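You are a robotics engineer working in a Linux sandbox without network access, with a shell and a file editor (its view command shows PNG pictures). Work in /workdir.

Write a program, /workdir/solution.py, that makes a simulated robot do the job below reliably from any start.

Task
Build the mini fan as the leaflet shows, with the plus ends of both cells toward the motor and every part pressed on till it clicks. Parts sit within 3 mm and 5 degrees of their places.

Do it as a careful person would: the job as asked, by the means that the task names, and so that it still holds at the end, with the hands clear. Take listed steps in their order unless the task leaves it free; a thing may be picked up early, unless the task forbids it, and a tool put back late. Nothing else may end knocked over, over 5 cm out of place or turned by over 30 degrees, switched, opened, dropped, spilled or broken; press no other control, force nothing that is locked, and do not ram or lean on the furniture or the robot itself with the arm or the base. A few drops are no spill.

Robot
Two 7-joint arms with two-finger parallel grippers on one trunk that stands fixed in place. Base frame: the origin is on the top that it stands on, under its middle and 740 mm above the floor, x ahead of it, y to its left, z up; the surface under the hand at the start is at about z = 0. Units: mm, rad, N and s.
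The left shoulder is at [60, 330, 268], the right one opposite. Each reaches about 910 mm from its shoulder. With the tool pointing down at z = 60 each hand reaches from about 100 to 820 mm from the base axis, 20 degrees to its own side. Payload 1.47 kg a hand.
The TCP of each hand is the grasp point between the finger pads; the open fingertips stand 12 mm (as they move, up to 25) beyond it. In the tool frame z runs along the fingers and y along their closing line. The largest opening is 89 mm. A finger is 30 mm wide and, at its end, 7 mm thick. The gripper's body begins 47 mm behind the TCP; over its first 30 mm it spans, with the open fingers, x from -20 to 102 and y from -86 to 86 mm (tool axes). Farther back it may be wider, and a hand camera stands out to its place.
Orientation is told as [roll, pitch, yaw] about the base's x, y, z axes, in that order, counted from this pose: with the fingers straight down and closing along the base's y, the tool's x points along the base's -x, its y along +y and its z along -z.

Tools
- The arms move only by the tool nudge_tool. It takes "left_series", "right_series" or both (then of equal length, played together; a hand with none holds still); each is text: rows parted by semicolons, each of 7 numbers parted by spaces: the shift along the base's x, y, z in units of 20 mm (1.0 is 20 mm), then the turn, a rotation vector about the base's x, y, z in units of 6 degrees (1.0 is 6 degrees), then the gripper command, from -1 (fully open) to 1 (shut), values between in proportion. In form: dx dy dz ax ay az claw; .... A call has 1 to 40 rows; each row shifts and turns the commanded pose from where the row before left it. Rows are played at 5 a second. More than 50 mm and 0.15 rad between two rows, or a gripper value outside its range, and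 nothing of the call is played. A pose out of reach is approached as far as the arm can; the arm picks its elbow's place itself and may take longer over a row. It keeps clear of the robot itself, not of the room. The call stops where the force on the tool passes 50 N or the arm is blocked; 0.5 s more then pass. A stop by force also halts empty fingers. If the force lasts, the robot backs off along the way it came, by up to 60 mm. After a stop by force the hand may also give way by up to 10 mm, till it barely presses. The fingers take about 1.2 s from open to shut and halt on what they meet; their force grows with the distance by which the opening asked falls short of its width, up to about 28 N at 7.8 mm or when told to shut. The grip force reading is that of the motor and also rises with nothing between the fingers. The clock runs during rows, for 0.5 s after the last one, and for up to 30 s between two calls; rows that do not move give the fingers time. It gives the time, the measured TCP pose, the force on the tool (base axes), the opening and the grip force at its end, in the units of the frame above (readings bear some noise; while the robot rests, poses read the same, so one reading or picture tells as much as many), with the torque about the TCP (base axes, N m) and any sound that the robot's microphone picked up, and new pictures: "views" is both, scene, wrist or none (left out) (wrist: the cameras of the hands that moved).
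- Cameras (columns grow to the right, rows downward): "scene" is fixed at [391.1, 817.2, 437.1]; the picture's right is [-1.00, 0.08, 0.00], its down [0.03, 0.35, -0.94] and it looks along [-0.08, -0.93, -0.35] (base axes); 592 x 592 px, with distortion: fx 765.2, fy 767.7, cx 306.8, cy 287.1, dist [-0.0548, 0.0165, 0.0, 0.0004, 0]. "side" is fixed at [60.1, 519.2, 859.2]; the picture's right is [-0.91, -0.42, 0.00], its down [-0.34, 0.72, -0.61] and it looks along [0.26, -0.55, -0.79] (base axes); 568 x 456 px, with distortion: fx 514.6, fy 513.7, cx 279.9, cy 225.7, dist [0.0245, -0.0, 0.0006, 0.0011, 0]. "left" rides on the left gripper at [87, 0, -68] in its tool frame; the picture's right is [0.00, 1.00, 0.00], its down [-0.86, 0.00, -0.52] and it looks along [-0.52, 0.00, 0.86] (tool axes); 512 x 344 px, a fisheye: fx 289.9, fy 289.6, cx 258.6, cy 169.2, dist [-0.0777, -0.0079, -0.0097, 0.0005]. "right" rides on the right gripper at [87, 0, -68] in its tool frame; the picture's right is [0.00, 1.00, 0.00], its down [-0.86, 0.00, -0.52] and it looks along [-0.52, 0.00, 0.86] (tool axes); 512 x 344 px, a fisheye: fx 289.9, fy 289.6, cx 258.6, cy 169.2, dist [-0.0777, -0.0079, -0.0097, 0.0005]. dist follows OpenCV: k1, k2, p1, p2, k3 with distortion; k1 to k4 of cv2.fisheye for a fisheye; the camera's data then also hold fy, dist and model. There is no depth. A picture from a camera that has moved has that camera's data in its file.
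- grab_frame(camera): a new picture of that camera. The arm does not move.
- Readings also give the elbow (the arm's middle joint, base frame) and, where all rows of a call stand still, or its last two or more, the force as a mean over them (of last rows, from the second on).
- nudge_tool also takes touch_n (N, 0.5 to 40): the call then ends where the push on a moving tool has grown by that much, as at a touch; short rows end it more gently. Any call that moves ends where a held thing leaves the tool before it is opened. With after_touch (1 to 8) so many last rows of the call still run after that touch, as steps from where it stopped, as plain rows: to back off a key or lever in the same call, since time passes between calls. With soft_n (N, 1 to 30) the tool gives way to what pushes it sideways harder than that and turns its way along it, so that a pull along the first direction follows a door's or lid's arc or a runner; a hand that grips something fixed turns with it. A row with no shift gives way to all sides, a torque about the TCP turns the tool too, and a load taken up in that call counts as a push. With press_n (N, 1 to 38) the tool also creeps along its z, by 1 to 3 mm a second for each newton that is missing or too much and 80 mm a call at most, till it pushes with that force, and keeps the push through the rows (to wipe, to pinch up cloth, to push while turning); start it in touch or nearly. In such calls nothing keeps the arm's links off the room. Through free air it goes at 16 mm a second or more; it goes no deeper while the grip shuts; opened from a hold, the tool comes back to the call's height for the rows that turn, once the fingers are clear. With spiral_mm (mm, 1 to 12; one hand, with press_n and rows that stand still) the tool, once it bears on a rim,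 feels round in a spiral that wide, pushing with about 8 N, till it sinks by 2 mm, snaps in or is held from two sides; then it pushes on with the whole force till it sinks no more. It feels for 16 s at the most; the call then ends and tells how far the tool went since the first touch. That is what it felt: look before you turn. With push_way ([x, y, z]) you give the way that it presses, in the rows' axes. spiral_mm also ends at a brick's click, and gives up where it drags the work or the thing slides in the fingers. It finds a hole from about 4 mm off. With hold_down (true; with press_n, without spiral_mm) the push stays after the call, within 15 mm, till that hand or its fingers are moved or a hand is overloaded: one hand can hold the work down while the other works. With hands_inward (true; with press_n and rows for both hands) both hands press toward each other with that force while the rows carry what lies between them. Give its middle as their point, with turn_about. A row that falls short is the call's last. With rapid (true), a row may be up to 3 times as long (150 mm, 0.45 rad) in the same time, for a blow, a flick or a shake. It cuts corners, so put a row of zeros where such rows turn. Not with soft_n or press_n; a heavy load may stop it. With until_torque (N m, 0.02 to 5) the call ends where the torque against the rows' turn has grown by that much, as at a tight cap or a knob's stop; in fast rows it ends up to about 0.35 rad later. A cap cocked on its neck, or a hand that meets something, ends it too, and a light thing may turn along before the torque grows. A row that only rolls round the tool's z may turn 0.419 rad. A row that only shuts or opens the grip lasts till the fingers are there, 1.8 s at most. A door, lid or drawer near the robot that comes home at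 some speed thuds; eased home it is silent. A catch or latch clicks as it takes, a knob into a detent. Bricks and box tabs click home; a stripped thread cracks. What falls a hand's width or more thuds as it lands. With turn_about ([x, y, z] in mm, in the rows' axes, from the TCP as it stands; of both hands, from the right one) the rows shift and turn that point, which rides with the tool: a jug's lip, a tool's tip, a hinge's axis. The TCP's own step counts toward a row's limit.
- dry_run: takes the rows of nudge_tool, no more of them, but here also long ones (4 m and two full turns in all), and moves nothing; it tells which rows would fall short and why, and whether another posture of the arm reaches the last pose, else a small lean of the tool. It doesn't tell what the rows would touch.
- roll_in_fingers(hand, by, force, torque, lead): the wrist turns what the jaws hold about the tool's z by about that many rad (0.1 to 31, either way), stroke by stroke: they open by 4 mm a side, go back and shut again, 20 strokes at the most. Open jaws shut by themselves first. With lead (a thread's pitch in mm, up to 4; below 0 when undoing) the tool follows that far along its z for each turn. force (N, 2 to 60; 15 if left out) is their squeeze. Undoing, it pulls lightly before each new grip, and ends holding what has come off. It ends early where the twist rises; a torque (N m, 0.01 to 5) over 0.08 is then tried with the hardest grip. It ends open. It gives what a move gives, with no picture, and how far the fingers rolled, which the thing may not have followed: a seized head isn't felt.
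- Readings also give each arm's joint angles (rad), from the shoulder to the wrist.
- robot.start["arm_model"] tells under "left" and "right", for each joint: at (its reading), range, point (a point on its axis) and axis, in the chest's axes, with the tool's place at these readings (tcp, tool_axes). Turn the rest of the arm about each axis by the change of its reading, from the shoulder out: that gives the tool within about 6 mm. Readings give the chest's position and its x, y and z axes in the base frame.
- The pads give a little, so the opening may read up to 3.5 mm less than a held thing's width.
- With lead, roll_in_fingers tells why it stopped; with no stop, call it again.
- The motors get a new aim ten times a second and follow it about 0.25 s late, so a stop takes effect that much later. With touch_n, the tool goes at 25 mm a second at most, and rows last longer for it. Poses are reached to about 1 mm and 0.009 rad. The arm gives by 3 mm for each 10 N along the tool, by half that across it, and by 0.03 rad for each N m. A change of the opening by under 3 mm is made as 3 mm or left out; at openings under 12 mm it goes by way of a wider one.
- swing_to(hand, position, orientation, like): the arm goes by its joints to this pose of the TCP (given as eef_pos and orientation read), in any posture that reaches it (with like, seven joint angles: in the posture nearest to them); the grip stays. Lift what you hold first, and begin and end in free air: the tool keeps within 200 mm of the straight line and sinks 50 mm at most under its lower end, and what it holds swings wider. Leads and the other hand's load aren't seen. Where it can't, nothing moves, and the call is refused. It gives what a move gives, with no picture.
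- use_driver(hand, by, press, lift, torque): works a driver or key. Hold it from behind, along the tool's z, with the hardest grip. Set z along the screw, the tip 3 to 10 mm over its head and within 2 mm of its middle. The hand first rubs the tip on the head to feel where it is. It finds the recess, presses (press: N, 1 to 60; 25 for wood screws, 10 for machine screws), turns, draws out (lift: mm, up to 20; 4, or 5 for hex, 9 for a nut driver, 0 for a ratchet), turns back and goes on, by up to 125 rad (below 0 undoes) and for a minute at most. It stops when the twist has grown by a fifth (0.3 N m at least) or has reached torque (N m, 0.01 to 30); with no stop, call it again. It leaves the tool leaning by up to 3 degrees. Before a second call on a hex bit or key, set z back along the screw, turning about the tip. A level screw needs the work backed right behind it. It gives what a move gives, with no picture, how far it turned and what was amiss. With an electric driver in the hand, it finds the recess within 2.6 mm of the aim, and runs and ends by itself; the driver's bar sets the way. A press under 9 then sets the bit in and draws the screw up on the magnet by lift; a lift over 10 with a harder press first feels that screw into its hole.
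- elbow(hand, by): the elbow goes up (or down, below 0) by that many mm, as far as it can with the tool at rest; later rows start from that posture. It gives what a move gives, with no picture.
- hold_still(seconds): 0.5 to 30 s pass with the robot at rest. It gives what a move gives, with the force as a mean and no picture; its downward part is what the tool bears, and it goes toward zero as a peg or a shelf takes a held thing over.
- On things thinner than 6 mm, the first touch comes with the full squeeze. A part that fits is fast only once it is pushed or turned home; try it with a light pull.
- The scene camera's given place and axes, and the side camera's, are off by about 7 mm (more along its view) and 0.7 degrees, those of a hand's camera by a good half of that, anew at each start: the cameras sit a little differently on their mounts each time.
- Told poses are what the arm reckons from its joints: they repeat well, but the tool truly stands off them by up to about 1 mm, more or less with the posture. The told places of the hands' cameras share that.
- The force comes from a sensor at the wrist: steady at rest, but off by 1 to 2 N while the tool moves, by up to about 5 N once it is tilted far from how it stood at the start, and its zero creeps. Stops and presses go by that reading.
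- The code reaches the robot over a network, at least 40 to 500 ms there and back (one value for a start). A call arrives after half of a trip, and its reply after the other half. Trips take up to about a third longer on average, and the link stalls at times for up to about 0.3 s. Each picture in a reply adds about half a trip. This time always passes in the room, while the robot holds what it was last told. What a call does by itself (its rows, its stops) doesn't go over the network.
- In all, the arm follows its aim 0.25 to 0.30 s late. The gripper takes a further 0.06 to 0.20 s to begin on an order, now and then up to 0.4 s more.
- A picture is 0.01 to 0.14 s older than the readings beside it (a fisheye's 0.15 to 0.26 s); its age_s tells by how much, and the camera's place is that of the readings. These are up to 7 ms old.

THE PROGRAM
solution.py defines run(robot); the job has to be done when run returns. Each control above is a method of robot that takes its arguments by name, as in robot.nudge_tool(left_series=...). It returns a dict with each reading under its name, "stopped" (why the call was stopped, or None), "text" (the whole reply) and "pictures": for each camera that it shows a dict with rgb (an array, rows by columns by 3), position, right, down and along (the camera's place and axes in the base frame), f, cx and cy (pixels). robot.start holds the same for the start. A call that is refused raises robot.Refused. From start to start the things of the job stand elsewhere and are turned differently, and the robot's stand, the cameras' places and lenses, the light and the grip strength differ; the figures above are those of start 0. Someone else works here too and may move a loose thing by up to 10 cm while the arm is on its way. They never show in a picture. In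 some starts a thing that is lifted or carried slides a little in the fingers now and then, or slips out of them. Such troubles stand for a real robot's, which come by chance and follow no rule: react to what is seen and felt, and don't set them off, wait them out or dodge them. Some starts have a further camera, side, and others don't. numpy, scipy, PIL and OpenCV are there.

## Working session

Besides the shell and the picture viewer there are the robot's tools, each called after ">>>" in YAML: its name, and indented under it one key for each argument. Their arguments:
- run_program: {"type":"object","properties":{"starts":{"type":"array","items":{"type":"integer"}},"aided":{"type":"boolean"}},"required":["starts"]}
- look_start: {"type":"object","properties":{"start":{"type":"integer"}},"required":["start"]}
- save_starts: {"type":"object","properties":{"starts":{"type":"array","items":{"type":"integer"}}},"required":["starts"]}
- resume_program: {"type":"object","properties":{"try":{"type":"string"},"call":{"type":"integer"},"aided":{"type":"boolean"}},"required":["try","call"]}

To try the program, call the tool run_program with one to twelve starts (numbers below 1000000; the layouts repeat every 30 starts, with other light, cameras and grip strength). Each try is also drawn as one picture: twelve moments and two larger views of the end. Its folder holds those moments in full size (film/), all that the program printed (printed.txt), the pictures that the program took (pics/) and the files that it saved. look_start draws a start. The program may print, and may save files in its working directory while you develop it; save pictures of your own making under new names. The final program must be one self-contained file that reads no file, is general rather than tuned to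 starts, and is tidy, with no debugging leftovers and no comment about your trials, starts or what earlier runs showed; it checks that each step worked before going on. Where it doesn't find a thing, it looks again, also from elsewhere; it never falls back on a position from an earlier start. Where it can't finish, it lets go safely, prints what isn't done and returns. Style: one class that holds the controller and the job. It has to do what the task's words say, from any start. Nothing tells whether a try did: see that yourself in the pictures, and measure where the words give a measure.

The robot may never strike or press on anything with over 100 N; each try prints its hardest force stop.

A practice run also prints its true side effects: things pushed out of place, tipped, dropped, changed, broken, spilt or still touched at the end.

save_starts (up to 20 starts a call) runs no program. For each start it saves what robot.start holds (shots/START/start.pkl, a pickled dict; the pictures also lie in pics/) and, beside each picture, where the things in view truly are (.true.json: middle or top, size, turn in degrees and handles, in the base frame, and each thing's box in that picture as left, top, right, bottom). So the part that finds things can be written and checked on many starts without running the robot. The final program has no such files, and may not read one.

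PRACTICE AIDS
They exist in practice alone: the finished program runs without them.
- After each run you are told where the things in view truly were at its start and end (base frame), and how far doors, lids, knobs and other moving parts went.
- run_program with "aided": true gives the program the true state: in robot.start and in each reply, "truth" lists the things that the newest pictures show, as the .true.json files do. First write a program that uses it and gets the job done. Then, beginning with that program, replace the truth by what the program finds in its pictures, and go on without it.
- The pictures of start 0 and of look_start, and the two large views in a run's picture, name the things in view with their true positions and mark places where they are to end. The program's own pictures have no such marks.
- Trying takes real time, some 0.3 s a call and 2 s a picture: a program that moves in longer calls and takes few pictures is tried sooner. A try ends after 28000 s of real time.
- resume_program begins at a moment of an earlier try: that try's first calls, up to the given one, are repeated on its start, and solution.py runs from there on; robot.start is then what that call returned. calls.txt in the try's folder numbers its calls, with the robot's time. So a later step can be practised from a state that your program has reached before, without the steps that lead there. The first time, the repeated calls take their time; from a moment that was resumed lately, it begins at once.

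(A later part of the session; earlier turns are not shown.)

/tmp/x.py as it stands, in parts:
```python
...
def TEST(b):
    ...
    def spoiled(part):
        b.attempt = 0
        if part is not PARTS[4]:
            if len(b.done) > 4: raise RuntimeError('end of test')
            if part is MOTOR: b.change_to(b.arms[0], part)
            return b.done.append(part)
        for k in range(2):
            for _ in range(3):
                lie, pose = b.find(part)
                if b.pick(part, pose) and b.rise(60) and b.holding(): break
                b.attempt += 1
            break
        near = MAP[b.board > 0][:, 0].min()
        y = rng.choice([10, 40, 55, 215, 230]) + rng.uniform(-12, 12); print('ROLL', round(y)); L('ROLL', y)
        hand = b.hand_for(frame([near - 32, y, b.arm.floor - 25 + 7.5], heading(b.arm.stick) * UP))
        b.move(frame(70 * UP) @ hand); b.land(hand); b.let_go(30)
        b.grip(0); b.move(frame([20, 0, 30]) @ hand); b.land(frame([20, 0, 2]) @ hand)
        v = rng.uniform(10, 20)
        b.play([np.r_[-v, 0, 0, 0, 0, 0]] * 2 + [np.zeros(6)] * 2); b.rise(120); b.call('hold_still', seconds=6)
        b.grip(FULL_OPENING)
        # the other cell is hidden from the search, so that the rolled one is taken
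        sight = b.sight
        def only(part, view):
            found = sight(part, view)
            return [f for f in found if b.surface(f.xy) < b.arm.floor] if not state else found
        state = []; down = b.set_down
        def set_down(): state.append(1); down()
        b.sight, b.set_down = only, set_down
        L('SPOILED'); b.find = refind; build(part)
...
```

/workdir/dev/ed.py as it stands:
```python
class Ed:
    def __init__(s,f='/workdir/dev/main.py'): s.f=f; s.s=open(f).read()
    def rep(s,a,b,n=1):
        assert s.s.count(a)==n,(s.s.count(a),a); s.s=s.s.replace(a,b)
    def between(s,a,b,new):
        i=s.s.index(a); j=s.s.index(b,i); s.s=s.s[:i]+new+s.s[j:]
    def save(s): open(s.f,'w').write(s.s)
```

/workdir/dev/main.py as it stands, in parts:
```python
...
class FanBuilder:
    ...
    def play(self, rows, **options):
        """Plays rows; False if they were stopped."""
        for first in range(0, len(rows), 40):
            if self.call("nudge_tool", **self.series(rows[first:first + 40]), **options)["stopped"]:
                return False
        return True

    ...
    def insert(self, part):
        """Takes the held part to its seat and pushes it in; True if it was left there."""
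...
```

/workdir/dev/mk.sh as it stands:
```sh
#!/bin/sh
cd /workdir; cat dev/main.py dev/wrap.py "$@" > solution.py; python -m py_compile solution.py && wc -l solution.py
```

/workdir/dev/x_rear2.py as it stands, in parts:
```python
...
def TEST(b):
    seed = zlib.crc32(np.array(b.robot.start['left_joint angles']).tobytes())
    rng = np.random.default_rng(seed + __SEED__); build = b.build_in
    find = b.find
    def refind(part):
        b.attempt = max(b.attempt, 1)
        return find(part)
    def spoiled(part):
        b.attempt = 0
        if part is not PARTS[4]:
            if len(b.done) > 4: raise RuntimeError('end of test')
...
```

```bash
cd /workdir && cp dev/main_v043.py solution.py && for s in 100 101 102 103 104 105 106 107 108 109; do echo "== $s"; sed -n '/SPOILED/,$p' runs/046_start$s/log.txt | grep -E "locate|pick|set_down|insert|stopped|build_in|land" | cut -c1-200; done
```

```text
== 100
247.5 locate first cell [view,view] blob[122.0, 42.0]40x14 => [first cell,P(120.5,33.8,7.0|-0.0,-0.0,-89.5)] 
253.8    pic 33 4_pick [([265.0, 180.0, 32.0], -90.0, 2, 25.0), ([120.0, 34.0, 7.0], -90.0, 20, -2.0)]
257.0    pic 34 4_pick [([265.0, 180.0, 32.0], -90.0, 2, 25.0), ([121.0, 35.0, 7.0], -90.0, 17, -2.0)]
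257.0 pick first cell P(120.5,33.8,7.0|-0.0,-0.0,-89.5) => True P(-0.4,-0.2,-21.2|0.0,0.1,-180.0) P(122.2,33.9,28.2|3.5,0.2,90.3) w14.1 True
282.6 insert first cell => True 
290.1 build_in first cell => None 
== 101
222.2 locate first cell [view,view] blob[176.0, 228.0]39x14 => [first cell,P(174.6,220.0,6.9|0.0,-0.0,-90.8)] 
248.8    pic 25 4_pick [([265.0, 230.0, 32.0], -90.0, 2, 25.0), ([175.0, 220.0, 7.0], -91.0, 19, -2.0)]
253.0    pic 26 4_pick [([265.0, 230.0, 32.0], -90.0, 2, 25.0), ([175.0, 219.0, 7.0], -91.0, 18, -2.0)]
253.0 pick first cell P(174.6,220.0,6.9|0.0,-0.0,-90.8) => True P(-1.1,1.6,-19.2|6.5,0.1,-89.8) P(177.6,219.3,25.9|-0.1,6.5,-0.9) w50.4 False
260.6    !! nudge_tool stopped in row 9 (left hand): the force on the tool changed by as much as was asked; the commanded pose now lies on the row's line, as far along as the tool got
266.8 set_down  => None 
283.7 locate first cell [view,view] blob[256.0, 168.0]40x16 => [first cell,P(255.7,159.9,31.9|0.0,-0.0,-89.9)] 
290.8    pic 30 4_pick [([265.0, 230.0, 32.0], -90.0, 2, 25.0), ([256.0, 159.0, 32.0], -90.0, 11, 24.0)]
294.4    pic 31 4_pick [([265.0, 230.0, 32.0], -90.0, 2, 25.0), ([256.0, 159.0, 32.0], -90.0, 11, 24.0)]
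294.4 pick first cell P(255.7,159.9,31.9|0.0,-0.0,-89.9) => True P(-0.9,0.8,-21.7|0.0,0.2,180.0) P(256.2,160.3,53.6|0.1,0.2,90.2) w14.0 True
324.5 insert first cell => True 
358.9 build_in first cell => None 
== 102
181.6 locate first cell [view,view] blob[176.0, 40.0]40x13 => [first cell,P(175.2,33.1,7.3|-0.0,0.0,-90.1)] 
183.8    !! nudge_tool stopped in row 5 (left hand): the force on the tool changed by as much as was asked; the commanded pose now lies on the row's line, as far along as the tool got
186.2 land P(175.2,33.1,28.8|0.0,-0.0,89.9) => False 
186.2 pick first cell P(175.2,33.1,7.3|-0.0,0.0,-90.1) => False EMPTY
202.0 locate first cell [view,view] blob[176.0, 40.0]40x13 => [first cell,P(175.0,33.2,7.3|-0.0,-0.0,-90.3)] 
203.6    !! nudge_tool stopped in row 5 (left hand): the force on the tool changed by as much as was asked; the commanded pose now lies on the row's line, as far along as the tool got
206.0 land P(175.0,37.2,28.8|0.0,0.0,89.7) => False 
206.0 pick first cell P(175.0,33.2,7.3|-0.0,-0.0,-90.3) => False EMPTY
221.9 locate first cell [view,view] blob[176.0, 40.0]40x14 => [first cell,P(175.0,33.1,7.3|-0.0,-0.0,-90.3)] 
230.0    pic 31 4_pick [([176.0, 34.0, 7.0], -90.0, 1, 0.0), ([315.0, 230.0, 32.0], -90.0, 2, 25.0)]
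233.1    pic 32 4_pick [([176.0, 33.0, 7.0], -90.0, 2, 0.0), ([315.0, 230.0, 32.0], -90.0, 2, 25.0)]
233.1 pick first cell P(175.0,33.1,7.3|-0.0,-0.0,-90.3) => True P(0.1,1.1,-19.2|-0.2,-0.0,90.6) P(174.9,32.5,26.5|0.0,0.2,179.6) w50.5 False
239.4    !! nudge_tool stopped in row 9 (left hand): the force on the tool changed by as much as was asked; the commanded pose now lies on the row's line, as far along as the tool got
244.5 set_down  => None 
260.4 locate first cell [view,view] blob[261.0, 45.0]41x15 => [first cell,P(260.2,37.2,32.3|-0.0,0.0,-90.7)] 
266.0    pic 36 4_pick [([261.0, 38.0, 32.0], -91.0, 56, 22.0), ([315.0, 230.0, 32.0], -90.0, 2, 25.0)]
268.6    pic 37 4_pick [([260.0, 38.0, 32.0], -90.0, 57, 22.0), ([315.0, 230.0, 32.0], -90.0, 2, 25.0)]
268.6 pick first cell P(260.2,37.2,32.3|-0.0,0.0,-90.7) => True P(-0.8,0.2,-21.1|0.0,0.1,-180.0) P(259.8,37.4,53.4|0.4,0.1,89.3) w14.0 True
288.9 insert first cell => True 
295.4 build_in first cell => None 
== 103
== 104
190.9 locate first cell [view,view] blob[174.0, 228.0]40x15 => [first cell,P(173.4,218.6,7.2|-0.0,-0.0,-90.2)] 
206.2    pic 25 4_pick [([100.0, 240.0, 7.0], 168.0, 109, -2.0), ([315.0, 230.0, 32.0], -90.0, 2, 25.0)]
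206.2 pick first cell P(173.4,218.6,7.2|-0.0,-0.0,-90.2) => False EMPTY
261.5 locate first cell [view,view] blob[104.0, 240.0]47x17 => [first cell,P(100.5,239.7,7.2|-0.0,0.0,168.2)] 
270.2    pic 37 4_pick [([100.0, 240.0, 7.0], 168.0, 109, -2.0), ([315.0, 230.0, 32.0], -90.0, 2, 25.0)]
273.6    pic 38 4_pick [([101.0, 240.0, 7.0], 168.0, 107, -2.0), ([315.0, 230.0, 32.0], -90.0, 2, 25.0)]
273.6 pick first cell P(100.5,239.7,7.2|-0.0,0.0,168.2) => True P(-0.7,-1.3,-21.1|21.5,0.5,88.7) P(99.2,233.0,27.1|0.0,-21.5,78.2) w50.4 False
282.9    !! nudge_tool stopped in row 8 (left hand): the force on the tool changed by as much as was asked; the commanded pose now lies on the row's line, as far along as the tool got
288.0 set_down  => None 
305.1 locate first cell [view,view] blob[258.0, 174.0]41x15 => [first cell,P(257.6,166.2,32.2|-0.0,-0.0,-88.0)] 
311.1    pic 42 4_pick [([256.0, 166.0, 32.0], -88.0, 90, 25.0), ([315.0, 230.0, 32.0], -90.0, 2, 25.0)]
313.9    pic 43 4_pick [([258.0, 166.0, 32.0], -88.0, 99, 24.0), ([315.0, 230.0, 32.0], -90.0, 2, 25.0)]
313.9 pick first cell P(257.6,166.2,32.2|-0.0,-0.0,-88.0) => True P(-0.7,-1.0,-22.0|-0.0,-0.0,-179.9) P(258.0,166.5,54.2|0.0,0.0,91.8) w13.9 True
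335.5 insert first cell => True 
342.4 build_in first cell => None 
== 105
245.8 locate first cell [view,view] blob[92.0, 40.0]40x14 => [first cell,P(90.9,33.1,7.2|-0.0,-0.0,-90.0)] 
254.1    pic 38 4_pick [([91.0, 32.0, 7.0], -90.0, 169, -1.0), ([268.0, 210.0, 32.0], -89.0, 8, 24.0)]
257.4    pic 39 4_pick [([91.0, 33.0, 7.0], -90.0, 169, -1.0), ([268.0, 210.0, 32.0], -89.0, 8, 24.0)]
257.4 pick first cell P(90.9,33.1,7.2|-0.0,-0.0,-90.0) => True P(0.1,-1.3,-19.6|10.8,0.0,90.4) P(94.7,32.6,26.5|0.1,-10.8,-179.9) w50.5 False
264.0    !! nudge_tool stopped in row 8 (left hand): the force on the tool changed by as much as was asked; the commanded pose now lies on the row's line, as far along as the tool got
269.0 set_down  => None 
285.4 locate first cell [view,view] blob[210.0, 40.0]41x15 => [first cell,P(208.9,32.4,32.2|-0.0,-0.0,-90.3)] 
291.2    pic 43 4_pick [([208.0, 31.0, 32.0], -91.0, 158, 23.0), ([268.0, 210.0, 32.0], -89.0, 8, 24.0)]
293.9    pic 44 4_pick [([209.0, 31.0, 32.0], -90.0, 159, 23.0), ([268.0, 210.0, 32.0], -89.0, 8, 24.0)]
293.9 pick first cell P(208.9,32.4,32.2|-0.0,-0.0,-90.3) => True P(0.2,-0.4,-21.7|-0.0,0.0,-180.0) P(208.7,32.1,53.9|0.1,0.1,89.7) w13.9 True
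295.7    !! nudge_tool stopped in row 7 (left hand): the held thing left the tool; the commanded pose is now the measured one
297.5 insert first cell => False 
312.3 locate first cell [view,view] blob[311.0, 113.0]44x17 => [first cell,P(310.4,102.1,49.5|0.0,-8.1,-92.0)] 
318.9    pic 48 4_pick [([310.0, 101.0, 50.0], -92.0, 169, 38.0), ([268.0, 210.0, 32.0], -89.0, 8, 24.0)]
321.8    pic 49 4_pick [([310.0, 101.0, 50.0], -92.0, 169, 38.0), ([268.0, 210.0, 32.0], -89.0, 8, 24.0)]
325.5 pick first cell P(310.4,102.1,49.5|0.0,-8.1,-92.0) => False EMPTY
339.4 locate first cell [view,view] blob[312.0, 113.0]45x17 => [first cell,P(310.9,102.2,49.8|0.0,-8.6,-91.9)] 
346.1    pic 53 4_pick [([310.0, 101.0, 50.0], -92.0, 169, 38.0), ([268.0, 210.0, 32.0], -89.0, 8, 24.0)]
348.7    pic 54 4_pick [([311.0, 101.0, 50.0], -92.0, 168, 38.0), ([268.0, 210.0, 32.0], -89.0, 8, 24.0)]
352.4 pick first cell P(310.9,102.2,49.8|0.0,-8.6,-91.9) => False EMPTY
366.4 locate first cell [view,view] blob[312.0, 113.0]44x17 => [first cell,P(310.9,102.6,48.7|0.0,-7.7,-92.0)] 
389.4 build_in first cell => None 
== 106
186.7 locate first cell [view,view] blob[169.0, 212.0]40x15 => [first cell,P(168.4,203.5,7.4|0.0,-0.0,-91.5)] 
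198.5    pic 25 4_pick [([265.0, 230.0, 32.0], -90.0, 2, 25.0), ([167.0, 202.0, 7.0], -91.0, 5, 0.0)]
201.3    pic 26 4_pick [([265.0, 230.0, 32.0], -90.0, 2, 25.0), ([167.0, 202.0, 7.0], -92.0, 5, -1.0)]
201.3 pick first cell P(168.4,203.5,7.4|0.0,-0.0,-91.5) => True P(10.9,-1.2,-22.3|-0.0,-4.7,-180.0) P(167.1,190.0,28.8|0.1,-4.7,88.4) w13.9 False
207.8    !! nudge_tool stopped in row 8 (left hand): the force on the tool changed by as much as was asked; the commanded pose now lies on the row's line, as far along as the tool got
213.0 set_down  => None 
228.7 locate first cell [view,view] blob[267.0, 239.0]41x15 => [first cell,P(265.8,231.1,32.4|0.0,-0.0,-90.0)] 
234.5    pic 30 4_pick [([265.0, 230.0, 32.0], -90.0, 2, 25.0), ([256.0, 161.0, 32.0], -90.0, 11, 24.0)]
237.2    pic 31 4_pick [([265.0, 230.0, 32.0], -90.0, 1, 25.0), ([256.0, 161.0, 32.0], -90.0, 11, 24.0)]
237.2 pick first cell P(265.8,231.1,32.4|0.0,-0.0,-90.0) => True P(0.2,-1.2,-21.8|-0.0,-0.2,-179.9) P(265.2,230.4,54.2|0.1,-0.1,89.9) w13.9 True
259.0 insert first cell => True 
265.8 build_in first cell => None 
== 107
200.2 locate first cell [view,view] blob[150.0, 10.0]40x13 => [first cell,P(148.7,2.4,7.3|0.0,-0.0,-88.7)] 
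207.8    pic 27 4_pick [([147.0, 2.0, 7.0], -89.0, 56, -3.0), ([315.0, 230.0, 32.0], -90.0, 2, 25.0)]
210.6    pic 28 4_pick [([149.0, 2.0, 7.0], -89.0, 54, -3.0), ([315.0, 230.0, 32.0], -90.0, 2, 25.0)]
210.6 pick first cell P(148.7,2.4,7.3|0.0,-0.0,-88.7) => True P(-0.5,-1.0,-21.5|0.0,-0.0,-180.0) P(149.2,2.8,28.8|-0.1,0.0,91.2) w14.1 True
234.5 insert first cell => True 
241.3 build_in first cell => None 
== 108
209.1 locate first cell [view,view] blob[178.0, 234.0]40x14 => [first cell,P(178.4,225.5,6.7|0.0,-0.0,-89.9)] 
217.1    !! nudge_tool stopped in row 4 (left hand): the force on the tool changed by as much as was asked; the commanded pose now lies on the row's line, as far along as the tool got
219.8 land P(181.0,237.5,28.1|6.7,0.0,90.1) => False 
219.8 pick first cell P(178.4,225.5,6.7|0.0,-0.0,-89.9) => False EMPTY
282.1 locate first cell [view,view] blob[114.0, 237.0]47x15 => [first cell,P(111.0,236.5,6.7|0.0,0.0,152.9)] 
294.2    pic 36 4_pick [([112.0, 238.0, 7.0], 153.0, 151, -2.0), ([315.0, 230.0, 32.0], -90.0, 2, 25.0)]
297.5    pic 37 4_pick [([111.0, 236.0, 7.0], 153.0, 152, -3.0), ([315.0, 230.0, 32.0], -90.0, 2, 25.0)]
297.5 pick first cell P(111.0,236.5,6.7|0.0,0.0,152.9) => True P(0.7,0.9,-23.5|-0.0,19.5,-0.0) P(117.9,232.5,28.7|-0.2,-19.5,153.0) w13.9 True
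307.3    !! nudge_tool stopped in row 10 (left hand): the force on the tool changed by as much as was asked; the commanded pose now lies on the row's line, as far along as the tool got
313.3 set_down  => None 
313.3 insert first cell => False 
333.8 locate first cell [view,view] blob[314.0, 236.0]42x16 => [first cell,P(313.8,229.0,31.7|0.0,-0.0,-89.9)] 
342.6    pic 41 4_pick [([253.0, 166.0, 32.0], -89.0, 146, 22.0), ([315.0, 230.0, 32.0], -90.0, 2, 25.0)]
346.0    pic 42 4_pick [([253.0, 166.0, 32.0], -89.0, 146, 22.0), ([314.0, 230.0, 33.0], -90.0, 7, 25.0)]
346.0 pick first cell P(313.8,229.0,31.7|0.0,-0.0,-89.9) => True P(0.8,0.5,-22.1|0.0,0.4,-180.0) P(313.8,228.8,53.8|-0.2,0.4,90.0) w13.9 True
375.4 insert first cell => True 
411.5 build_in first cell => None 
== 109
181.8 locate first cell [view,view] blob[170.0, 64.0]40x14 => [first cell,P(168.3,57.4,7.1|0.0,-0.0,-90.5)] 
187.8    pic 25 4_pick [([265.0, 230.0, 32.0], -90.0, 2, 25.0), ([169.0, 57.0, 7.0], -90.0, 48, -3.0)]
190.4    pic 26 4_pick [([265.0, 230.0, 32.0], -90.0, 2, 25.0), ([169.0, 57.0, 7.0], -91.0, 47, -3.0)]
190.4 pick first cell P(168.3,57.4,7.1|0.0,-0.0,-90.5) => True P(-0.7,0.8,-21.2|-0.0,-0.1,-180.0) P(168.5,57.9,28.3|0.0,-0.1,89.6) w14.0 True
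213.9 insert first cell => True 
241.6 build_in first cell => None 
```

```bash
cd /workdir && grep -n -B3 -A2 "passed\|50 N\|too high\|force on the tool" runs/046_start102/log.txt | grep -n -i -v "changed by as much" | grep -i "stopped" | cut -c1-260; sed -n '/ROLL/,/SPOILED/p' runs/046_start102/log.txt | cut -c1-240; echo == 103; sed -n '/ROLL/,/SPOILED/p' runs/046_start103/log.txt | cut -c1-240;  echo == 104; sed -n '/SPOILED/,$p' runs/046_start104/log.txt | head -40 | cut -c1-260; echo == 108;  sed -n '/SPOILED/,$p' runs/046_start108/log.txt | head -30 | cut -c1-260
```

```text
4:62:155.4    !! nudge_tool stopped in row 3 (left hand): the force on the tool passed its limit at 50 N (the readings are from after the stop); the commanded pose is now the measured one
143.6 ROLL 32.30408712112472
155.4    !! nudge_tool stopped in row 3 (left hand): the force on the tool passed its limit at 50 N (the readings are from after the stop); the commanded pose is now the measured one
156.9 land P(196.3,31.9,30.9|0.0,-0.1,89.9) => False 
169.1 SPOILED
== 103
161.2 ROLL 211.8078782044424
161.2    !! nudge_tool stopped in row 3 (left hand): the held thing left the tool; the commanded pose is now the measured one
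162.5    !! nudge_tool left hand out of reach, approached as far as the arm can: row 3 (row 3: joint 2, 4 at its end (1 is at the shoulder); short by 6.0 mm and 0.0 rad)
164.2 land P(125.9,211.4,29.7|0.0,-0.1,90.0) => False 
168.7    !! nudge_tool left hand out of reach, approached as far as the arm can: row 2 (row 2: joint 2, 4 at its end (1 is at the shoulder); short by 25.0 mm and 0.0 rad)
169.9    !! nudge_tool left hand out of reach, approached as far as the arm can: row 1 (row 1: joint 2, 4 at its end (1 is at the shoulder); short by 6.0 mm and 0.0 rad)
170.8 land P(145.9,211.4,31.7|0.0,-0.1,90.0) => False 
170.8    !! nudge_tool left hand out of reach, approached as far as the arm can: row 1 (row 1: joint 2, 4 at its end (1 is at the shoulder); short by 14.0 mm and 0.0 rad)
182.8 SPOILED
== 104
177.2 SPOILED
178.4    swing left [1.758, -1.707, -0.796, 2.946, -0.826, 1.847, 0.045] -> [0.986, -0.468, -0.063, 2.278, -0.028, 1.332, -2.208] [270.3, 60.1, 300.1]
183.9    pic 22 4_overview [([172.0, 219.0, 7.0], -90.0, 3, 0.0), ([315.0, 230.0, 32.0], -90.0, 2, 25.0)]
183.9 sight first cell view => [blob[316.0, 240.0]43x17,blob[174.0, 228.0]40x15] 
183.9    swing left [0.988, -0.469, -0.065, 2.279, -0.028, 1.33, -2.206] -> [-0.175, -0.906, 0.578, 2.904, 0.503, 1.114, -1.604] [277.9, 241.2, 144.8]
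187.5    pic 23 4_survey [([172.0, 219.0, 7.0], -90.0, 3, 0.0), ([315.0, 230.0, 32.0], -90.0, 2, 25.0)]
187.5 sight first cell view => [blob[317.0, 240.0]42x15,blob[174.0, 228.0]40x15] 
190.9    pic 24 4_survey [([172.0, 219.0, 7.0], -90.0, 3, 0.0), ([315.0, 230.0, 32.0], -90.0, 2, 25.0)]
190.9 match first cell [view,view] blob[174.0, 228.0]40x15 => [P(173.4,218.6,7.2|-0.0,-0.0,-90.2),0.79] 
190.9 locate first cell [view,view] blob[174.0, 228.0]40x15 => [first cell,P(173.4,218.6,7.2|-0.0,-0.0,-90.2)] 
190.9 sits first cell P(173.4,218.6,7.2|-0.0,-0.0,-90.2) => False 
190.9    !! dry_run left hand would fall short: row 3 (row 3: the arm would meet the robot's body; short by 11.0 mm and 0.0 rad; another posture of the arm reaches the last pose)
190.9    !! dry_run left hand would fall short: row 3 (row 3: the arm would meet the robot's body; short by 11.0 mm and 0.0 rad; another posture of the arm reaches the last pose)
190.9    !! dry_run left hand would fall short: row 3 (row 3: the arm would meet the robot's body; short by 11.0 mm and 0.0 rad; another posture of the arm reaches the last pose)
190.9    !! dry_run left hand would fall short: row 3 (row 3: the arm would meet the robot's body; short by 11.0 mm and 0.0 rad; another posture of the arm reaches the last pose)
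190.9    !! dry_run left hand would fall short: row 3 (row 3: the arm would meet the robot's body; short by 11.0 mm and 0.0 rad; another posture of the arm reaches the last pose)
190.9    !! dry_run left hand would fall short: row 3 (row 3: the arm would meet the robot's body; short by 11.0 mm and 0.0 rad; another posture of the arm reaches the last pose)
190.9    !! dry_run left hand would fall short: row 3 (row 3: the arm would meet the robot's body; short by 11.0 mm and 0.0 rad; another posture of the arm reaches the last pose)
190.9    !! dry_run left hand would fall short: row 3 (row 3: the arm would meet the robot's body; short by 11.0 mm and 0.0 rad; another posture of the arm reaches the last pose)
190.9    !! dry_run left hand would fall short: row 3 (row 3: the arm would meet the robot's body; short by 11.0 mm and 0.0 rad; another posture of the arm reaches the last pose)
190.9    !! dry_run left hand would fall short: row 3 (row 3: the arm would meet the robot's body; short by 11.0 mm and 0.0 rad; another posture of the arm reaches the last pose)
190.9    !! dry_run left hand would fall short: row 3 (row 3: the arm would meet the robot's body; short by 13.0 mm and 0.0 rad; another posture of the arm reaches the last pose)
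190.9    !! dry_run left hand would fall short: row 3 (row 3: the arm would meet the robot's body; short by 11.0 mm and 0.0 rad; another posture of the arm reaches the last pose)
190.9    !! dry_run left hand would fall short: row 3 (row 3: the arm would meet the robot's body; short by 13.0 mm and 0.0 rad; another posture of the arm reaches the last pose)
190.9    !! dry_run left hand would fall short: row 3 (row 3: the arm would meet the robot's body; short by 10.0 mm and 0.0 rad; another posture of the arm reaches the last pose)
190.9    !! dry_run left hand would fall short: row 3 (row 3: the arm would meet the robot's body; short by 15.0 mm and 0.0 rad; another posture of the arm reaches the last pose)
190.9    !! dry_run left hand would fall short: row 3 (row 3: the arm would meet the robot's body; short by 11.0 mm and 0.0 rad; another posture of the arm reaches the last pose)
190.9    !! dry_run left hand would fall short: row 3 (row 3: the arm would meet the robot's body; short by 11.0 mm and 0.0 rad; another posture of the arm reaches the last pose)
190.9    !! dry_run left hand would fall short: row 3 (row 3: the arm would meet the robot's body; short by 11.0 mm and 0.0 rad; another posture of the arm reaches the last pose)
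190.9    !! dry_run left hand would fall short: row 3 (row 3: the arm would meet the robot's body; short by 11.0 mm and 0.0 rad; another posture of the arm reaches the last pose)
190.9    !! dry_run left hand would fall short: row 3 (row 3: the arm would meet the robot's body; short by 11.0 mm and 0.0 rad; another posture of the arm reaches the last pose)
190.9    !! dry_run left hand would fall short: row 3 (row 3: the arm would meet the robot's body; short by 11.0 mm and 0.0 rad; another posture of the arm reaches the last pose)
190.9    !! dry_run left hand would fall short: row 3 (row 3: the arm would meet the robot's body; short by 11.0 mm and 0.0 rad; another posture of the arm reaches the last pose)
190.9    !! dry_run left hand would fall short: row 3 (row 3: the arm would meet the robot's body; short by 13.0 mm and 0.0 rad; another posture of the arm reaches the last pose)
190.9    !! dry_run left hand would fall short: row 3 (row 3: the arm would meet the robot's body; short by 11.0 mm and 0.0 rad; another posture of the arm reaches the last pose)
190.9    !! dry_run left hand would fall short: row 3 (row 3: the arm would meet the robot's body; short by 13.0 mm and 0.0 rad; another posture of the arm reaches the last pose)
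190.9    !! dry_run left hand would fall short: row 3 (row 3: the arm would meet the robot's body; short by 10.0 mm and 0.0 rad; another posture of the arm reaches the last pose)
190.9    !! dry_run left hand would fall short: row 3 (row 3: the arm would meet the robot's body; short by 15.0 mm and 0.0 rad; another posture of the arm reaches the last pose)
190.9    !! dry_run left hand would fall short: row 3 (row 3: the arm would meet the robot's body; short by 11.0 mm and 0.0 rad; another posture of the arm reaches the last pose)
190.9    !! dry_run left hand would fall short: row 3 (row 3: the arm would meet the robot's body; short by 11.0 mm and 0.0 rad; another posture of the arm reaches the last pose)
== 108
193.8 SPOILED
195.2    swing left [1.712, -1.709, -0.798, 2.946, -0.827, 1.847, 0.002] -> [0.983, -0.466, -0.058, 2.276, -0.028, 1.333, -2.203] [269.7, 60.0, 300.0]
201.1    pic 22 4_overview [([180.0, 227.0, 7.0], -90.0, 55, -3.0), ([315.0, 230.0, 32.0], -90.0, 2, 25.0)]
201.1 sight first cell view => [blob[314.0, 240.0]42x16,blob[180.0, 236.0]39x14] 
201.1    swing left [0.983, -0.466, -0.059, 2.278, -0.03, 1.332, -2.201] -> [-0.229, -0.904, 0.562, 2.909, 0.492, 1.107, -1.665] [282.8, 257.5, 144.4]
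205.3    pic 23 4_survey [([180.0, 227.0, 7.0], -90.0, 55, -3.0), ([315.0, 230.0, 32.0], -90.0, 2, 25.0)]
205.3 sight first cell view => [blob[315.0, 238.0]41x15,blob[178.0, 234.0]40x14] 
209.1    pic 24 4_survey [([180.0, 227.0, 7.0], -90.0, 55, -3.0), ([315.0, 230.0, 32.0], -90.0, 2, 25.0)]
209.1 match first cell [view,view] blob[178.0, 234.0]40x14 => [P(178.4,225.5,6.7|0.0,-0.0,-89.9),0.73] 
209.1 locate first cell [view,view] blob[178.0, 234.0]40x14 => [first cell,P(178.4,225.5,6.7|0.0,-0.0,-89.9)] 
209.1 sits first cell P(178.4,225.5,6.7|0.0,-0.0,-89.9) => False 
209.1    !! dry_run left hand would fall short: row 3 (row 3: the arm would meet the robot's body; short by 8.0 mm and 0.0 rad; another posture of the arm reaches the last pose)
209.1    !! dry_run left hand would fall short: row 3 (row 3: the arm would meet the robot's body; short by 8.0 mm and 0.0 rad; another posture of the arm reaches the last pose)
209.1    !! dry_run left hand would fall short: row 3 (row 3: the arm would meet the robot's body; short by 8.0 mm and 0.0 rad; another posture of the arm reaches the last pose)
209.1    !! dry_run left hand would fall short: row 3 (row 3: the arm would meet the robot's body; short by 10.0 mm and 0.0 rad; another posture of the arm reaches the last pose)
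209.1    !! dry_run left hand would fall short: row 3 (row 3: the arm would meet the robot's body; short by 8.0 mm and 0.0 rad; another posture of the arm reaches the last pose)
209.1    !! dry_run left hand would fall short: row 3 (row 3: the arm would meet the robot's body; short by 10.0 mm and 0.0 rad; another posture of the arm reaches the last pose)
209.1    !! dry_run left hand would fall short: row 3 (row 3: the arm would meet the robot's body; short by 8.0 mm and 0.0 rad; another posture of the arm reaches the last pose)
209.1    !! dry_run left hand would fall short: row 3 (row 3: the arm would meet the robot's body; short by 10.0 mm and 0.0 rad; another posture of the arm reaches the last pose)
209.1    !! dry_run left hand would fall short: row 3 (row 3: the arm would meet the robot's body; short by 8.0 mm and 0.0 rad; another posture of the arm reaches the last pose)
209.1    !! dry_run left hand would fall short: row 3 (row 3: the arm would meet the robot's body; short by 10.0 mm and 0.0 rad; another posture of the arm reaches the last pose)
209.1    !! dry_run left hand would fall short: row 3 (row 3: the arm would meet the robot's body; short by 8.0 mm and 0.0 rad; another posture of the arm reaches the last pose)
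209.1    !! dry_run left hand would fall short: row 3 (row 3: the arm would meet the robot's body; short by 10.0 mm and 0.0 rad; another posture of the arm reaches the last pose)
209.1    !! dry_run left hand would fall short: row 3 (row 3: the arm would meet the robot's body; short by 8.0 mm and 0.0 rad; another posture of the arm reaches the last pose)
209.1    !! dry_run left hand would fall short: row 3 (row 3: the arm would meet the robot's body; short by 8.0 mm and 0.0 rad; another posture of the arm reaches the last pose)
217.1    !! nudge_tool stopped in row 4 (left hand): the force on the tool changed by as much as was asked; the commanded pose now lies on the row's line, as far along as the tool got
219.8 land P(181.0,237.5,28.1|6.7,0.0,90.1) => False 
219.8 pick first cell P(178.4,225.5,6.7|0.0,-0.0,-89.9) => False EMPTY
224.3    swing left [1.545, -1.616, -0.796, 2.944, -0.695, 1.772, -0.145] -> [0.986, -0.468, -0.063, 2.279, -0.026, 1.33, -2.203] [269.9, 59.8, 299.9]
230.8    pic 25 4_overview [([112.0, 238.0, 7.0], 153.0, 151, -2.0), ([315.0, 230.0, 32.0], -90.0, 2, 25.0)]
```

```bash
cd /workdir && python - <<'E'
import sys; sys.path.insert(0,'dev')
from ed import Ed
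e=Ed('/workdir/dev/x_rear2.py')
e.rep("near - 32","near - 55")
e.rep("v = rng.uniform(10, 20)","v = rng.uniform(27, 33)")
e.rep("b.play([np.r_[-v, 0, 0, 0, 0, 0]] * 2 + [np.zeros(6)] * 2)","b.play([np.r_[-v, 0, 0, 0, 0, 0], np.r_[-v, 0, 6, 0, 0, 0], np.r_[-v / 2, 0, 25, 0, 0, 0]] + [np.zeros(6)] * 2)")
e.save()
E
sed -e "s/__YS__/[5, 25, 45, 50, 170]/; s/__SEED__/2/" dev/x_rear2.py > /tmp/x.py; dev/mk.sh /tmp/x.py
```

```text
1218 solution.py
```

>>> run_program:
  starts: [101,102,104,106,107,108,109,110]
  aided: true

```text
start 101: the program ran to its end; ended at 381 s after 236 calls; force stops 0; side effects: none; picture: runs/047_start101/film.png
truly, at the start (base frame, mm): fan motor middle [280.0, -145.0, 42.0], turned -90.0 degrees; guard dish middle [285.0, -220.0, 31.0], turned -90.0 degrees; fan propeller middle [370.0, -140.0, 41.0], turned -90.0 degrees; guard cage middle [385.0, -220.0, 36.0], turned -90.0 degrees; blue cell middle [265.0, 230.0, 32.0], turned -90.0 degrees; blue cell middle [315.0, 230.0, 32.0], turned -90.0 degrees; battery cover middle [420.0, 230.0, 35.0], turned -90.0 degrees; fan stick middle [357.0, 45.0, 38.0], turned -90.0 degrees; mini fan board middle [350.0, 25.0, 21.0], turned -90.0 degrees; mini fan leaflet middle [613.0, 20.0, 133.0], turned -91.0 degrees
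truly, at the end (base frame, mm): fan motor middle [280.0, -145.0, 42.0], turned -90.0 degrees; guard dish middle [285.0, -220.0, 31.0], turned -90.0 degrees; fan propeller middle [370.0, -140.0, 41.0], turned -90.0 degrees; guard cage middle [385.0, -220.0, 36.0], turned -90.0 degrees; blue cell middle [360.0, 52.0, 45.0], turned -90.0 degrees; blue cell middle [315.0, 230.0, 32.0], turned -90.0 degrees; battery cover middle [420.0, 230.0, 35.0], turned -90.0 degrees
ROLL 162
Stopped: end of test. Not fitted: second cell, cover

start 102: the program ran to its end; ended at 305 s after 236 calls; force stops 0; side effects: none; picture: runs/047_start102/film.png
truly, at the start (base frame, mm): fan motor middle [280.0, -145.0, 42.0], turned -90.0 degrees; guard dish middle [285.0, -220.0, 31.0], turned -90.0 degrees; fan propeller middle [370.0, -140.0, 41.0], turned -90.0 degrees; guard cage middle [385.0, -220.0, 36.0], turned -90.0 degrees; blue cell middle [265.0, 230.0, 32.0], turned -90.0 degrees; blue cell middle [315.0, 230.0, 32.0], turned -90.0 degrees; battery cover middle [420.0, 230.0, 35.0], turned -90.0 degrees; fan stick middle [357.0, 45.0, 38.0], turned -90.0 degrees; mini fan board middle [350.0, 25.0, 21.0], turned -90.0 degrees; mini fan leaflet middle [625.0, 76.0, 133.0], turned -89.0 degrees
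truly, at the end (base frame, mm): fan motor middle [280.0, -145.0, 42.0], turned -90.0 degrees; guard dish middle [285.0, -220.0, 31.0], turned -90.0 degrees; fan propeller middle [370.0, -140.0, 41.0], turned -90.0 degrees; guard cage middle [385.0, -220.0, 36.0], turned -90.0 degrees; blue cell middle [265.0, 230.0, 32.0], turned -90.0 degrees; blue cell middle [360.0, 51.0, 45.0], turned -90.0 degrees; battery cover middle [420.0, 230.0, 35.0], turned -90.0 degrees
ROLL 171
Stopped: end of test. Not fitted: second cell, cover

start 104: the program ran to its end; ended at 492 s after 734 calls; force stops 0; side effects: none; picture: runs/047_start104/film.png
truly, at the start (base frame, mm): fan motor middle [280.0, -145.0, 42.0], turned -90.0 degrees; guard dish middle [285.0, -220.0, 31.0], turned -90.0 degrees; fan propeller middle [370.0, -140.0, 41.0], turned -90.0 degrees; guard cage middle [385.0, -220.0, 36.0], turned -90.0 degrees; blue cell middle [265.0, 230.0, 32.0], turned -90.0 degrees; blue cell middle [315.0, 230.0, 32.0], turned -90.0 degrees; battery cover middle [420.0, 230.0, 35.0], turned -90.0 degrees; mini fan leaflet middle [619.0, 39.0, 133.0], turned -91.0 degrees; fan stick middle [357.0, 45.0, 38.0], turned -90.0 degrees; mini fan board middle [350.0, 25.0, 21.0], turned -90.0 degrees
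truly, at the end (base frame, mm): fan motor middle [280.0, -145.0, 42.0], turned -90.0 degrees; guard dish middle [285.0, -220.0, 31.0], turned -90.0 degrees; fan propeller middle [370.0, -140.0, 41.0], turned -90.0 degrees; guard cage middle [385.0, -220.0, 36.0], turned -90.0 degrees; blue cell middle [76.0, -35.0, 7.0], turned -53.0 degrees; blue cell middle [315.0, 230.0, 32.0], turned -90.0 degrees; battery cover middle [420.0, 230.0, 35.0], turned -90.0 degrees
ROLL 34
Stopped: the first cell is out of reach. Not fitted: first cell, second cell, cover

start 106: the program ran to its end; ended at 334 s after 257 calls; force stops 0; side effects: none; picture: runs/047_start106/film.png
truly, at the start (base frame, mm): fan motor middle [280.0, -145.0, 42.0], turned -90.0 degrees; guard dish middle [285.0, -220.0, 31.0], turned -90.0 degrees; fan propeller middle [370.0, -140.0, 41.0], turned -90.0 degrees; guard cage middle [385.0, -220.0, 36.0], turned -90.0 degrees; blue cell middle [265.0, 230.0, 32.0], turned -90.0 degrees; blue cell middle [315.0, 230.0, 32.0], turned -90.0 degrees; battery cover middle [420.0, 230.0, 35.0], turned -90.0 degrees; fan stick middle [357.0, 45.0, 38.0], turned -90.0 degrees; mini fan board middle [350.0, 25.0, 21.0], turned -90.0 degrees; mini fan leaflet middle [620.0, 63.0, 133.0], turned -91.0 degrees
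truly, at the end (base frame, mm): fan motor middle [280.0, -145.0, 42.0], turned -90.0 degrees; guard dish middle [285.0, -220.0, 31.0], turned -90.0 degrees; fan propeller middle [370.0, -140.0, 41.0], turned -90.0 degrees; guard cage middle [385.0, -220.0, 36.0], turned -90.0 degrees; blue cell middle [360.0, 52.0, 45.0], turned -90.0 degrees; blue cell middle [198.0, 183.0, 7.0], turned -90.0 degrees; battery cover middle [420.0, 230.0, 35.0], turned -90.0 degrees
ROLL 175
Stopped: end of test. Not fitted: second cell, cover

start 107: the program ran to its end; ended at 266 s after 326 calls; force stops 0; side effects: none; picture: runs/047_start107/film.png
truly, at the start (base frame, mm): fan motor middle [280.0, -145.0, 42.0], turned -90.0 degrees; guard dish middle [285.0, -220.0, 31.0], turned -90.0 degrees; fan propeller middle [370.0, -140.0, 41.0], turned -90.0 degrees; guard cage middle [385.0, -220.0, 36.0], turned -90.0 degrees; blue cell middle [265.0, 230.0, 32.0], turned -90.0 degrees; blue cell middle [315.0, 230.0, 32.0], turned -90.0 degrees; battery cover middle [420.0, 230.0, 35.0], turned -90.0 degrees; fan stick middle [357.0, 45.0, 38.0], turned -90.0 degrees; mini fan board middle [350.0, 25.0, 21.0], turned -90.0 degrees; mini fan leaflet middle [631.0, 63.0, 133.0], turned -91.0 degrees
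truly, at the end (base frame, mm): fan motor middle [280.0, -145.0, 42.0], turned -90.0 degrees; guard dish middle [285.0, -220.0, 31.0], turned -90.0 degrees; fan propeller middle [370.0, -140.0, 41.0], turned -90.0 degrees; guard cage middle [385.0, -220.0, 36.0], turned -90.0 degrees; blue cell middle [265.0, 230.0, 32.0], turned -90.0 degrees; blue cell middle [82.0, 7.0, 7.0], turned -88.0 degrees; battery cover middle [420.0, 230.0, 35.0], turned -90.0 degrees
ROLL 10
Stopped: the first cell is out of reach. Not fitted: first cell, second cell, cover

start 108: the program ran to its end; ended at 706 s after 902 calls; force stops 0; side effects: none; picture: runs/047_start108/film.png
truly, at the start (base frame, mm): fan motor middle [280.0, -145.0, 42.0], turned -90.0 degrees; guard dish middle [285.0, -220.0, 31.0], turned -90.0 degrees; fan propeller middle [370.0, -140.0, 41.0], turned -90.0 degrees; guard cage middle [385.0, -220.0, 36.0], turned -90.0 degrees; blue cell middle [265.0, 230.0, 32.0], turned -90.0 degrees; blue cell middle [315.0, 230.0, 32.0], turned -90.0 degrees; battery cover middle [420.0, 230.0, 35.0], turned -90.0 degrees; fan stick middle [357.0, 45.0, 38.0], turned -90.0 degrees; mini fan leaflet middle [617.0, 49.0, 133.0], turned -91.0 degrees; mini fan board middle [350.0, 25.0, 21.0], turned -90.0 degrees
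truly, at the end (base frame, mm): fan motor middle [280.0, -145.0, 42.0], turned -90.0 degrees; guard dish middle [285.0, -220.0, 31.0], turned -90.0 degrees; fan propeller middle [370.0, -140.0, 41.0], turned -90.0 degrees; guard cage middle [385.0, -220.0, 36.0], turned -90.0 degrees; blue cell middle [84.0, -13.0, 7.0], turned -23.0 degrees; blue cell middle [315.0, 230.0, 32.0], turned -90.0 degrees; battery cover middle [420.0, 230.0, 35.0], turned -90.0 degrees
ROLL 45
Stopped: the first cell is out of reach. Not fitted: first cell, second cell, cover

start 109: the program ran to its end; ended at 303 s after 260 calls; force stops 0; side effects: none; picture: runs/047_start109/film.png
truly, at the start (base frame, mm): fan motor middle [280.0, -145.0, 42.0], turned -90.0 degrees; guard dish middle [285.0, -220.0, 31.0], turned -90.0 degrees; fan propeller middle [370.0, -140.0, 41.0], turned -90.0 degrees; guard cage middle [385.0, -220.0, 36.0], turned -90.0 degrees; blue cell middle [265.0, 230.0, 32.0], turned -90.0 degrees; blue cell middle [315.0, 230.0, 32.0], turned -90.0 degrees; battery cover middle [420.0, 230.0, 35.0], turned -90.0 degrees; fan stick middle [357.0, 45.0, 38.0], turned -90.0 degrees; mini fan board middle [350.0, 25.0, 21.0], turned -90.0 degrees; mini fan leaflet middle [615.0, -14.0, 133.0], turned -90.0 degrees
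truly, at the end (base frame, mm): fan motor middle [280.0, -145.0, 42.0], turned -90.0 degrees; guard dish middle [286.0, -221.0, 31.0], turned -90.0 degrees; fan propeller middle [370.0, -140.0, 41.0], turned -90.0 degrees; guard cage middle [385.0, -220.0, 36.0], turned -90.0 degrees; blue cell middle [239.0, -176.0, 32.0], turned -89.0 degrees; blue cell middle [361.0, 51.0, 44.0], turned -91.0 degrees; battery cover middle [420.0, 230.0, 35.0], turned -90.0 degrees
ROLL 41
Stopped: end of test. Not fitted: second cell, cover

start 110: the program ran to its end; ended at 229 s after 323 calls; force stops 0; side effects: none; picture: runs/047_start110/film.png
truly, at the start (base frame, mm): fan motor middle [280.0, -145.0, 42.0], turned -90.0 degrees; guard dish middle [285.0, -220.0, 31.0], turned -90.0 degrees; fan propeller middle [370.0, -140.0, 41.0], turned -90.0 degrees; guard cage middle [385.0, -220.0, 36.0], turned -90.0 degrees; blue cell middle [265.0, 230.0, 32.0], turned -90.0 degrees; blue cell middle [315.0, 230.0, 32.0], turned -90.0 degrees; battery cover middle [420.0, 230.0, 35.0], turned -90.0 degrees; fan stick middle [357.0, 45.0, 38.0], turned -90.0 degrees; mini fan board middle [350.0, 25.0, 21.0], turned -90.0 degrees; mini fan leaflet middle [619.0, 31.0, 133.0], turned -89.0 degrees
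truly, at the end (base frame, mm): fan motor middle [280.0, -145.0, 42.0], turned -90.0 degrees; guard dish middle [285.0, -220.0, 31.0], turned -90.0 degrees; fan propeller middle [370.0, -140.0, 41.0], turned -90.0 degrees; guard cage middle [385.0, -220.0, 36.0], turned -90.0 degrees; blue cell middle [265.0, 230.0, 32.0], turned -90.0 degrees; blue cell middle [41.0, 53.0, 7.0], turned -89.0 degrees; battery cover middle [420.0, 230.0, 35.0], turned -90.0 degrees
ROLL 52
Stopped: the first cell is out of reach. Not fitted: first cell, second cell, cover
```

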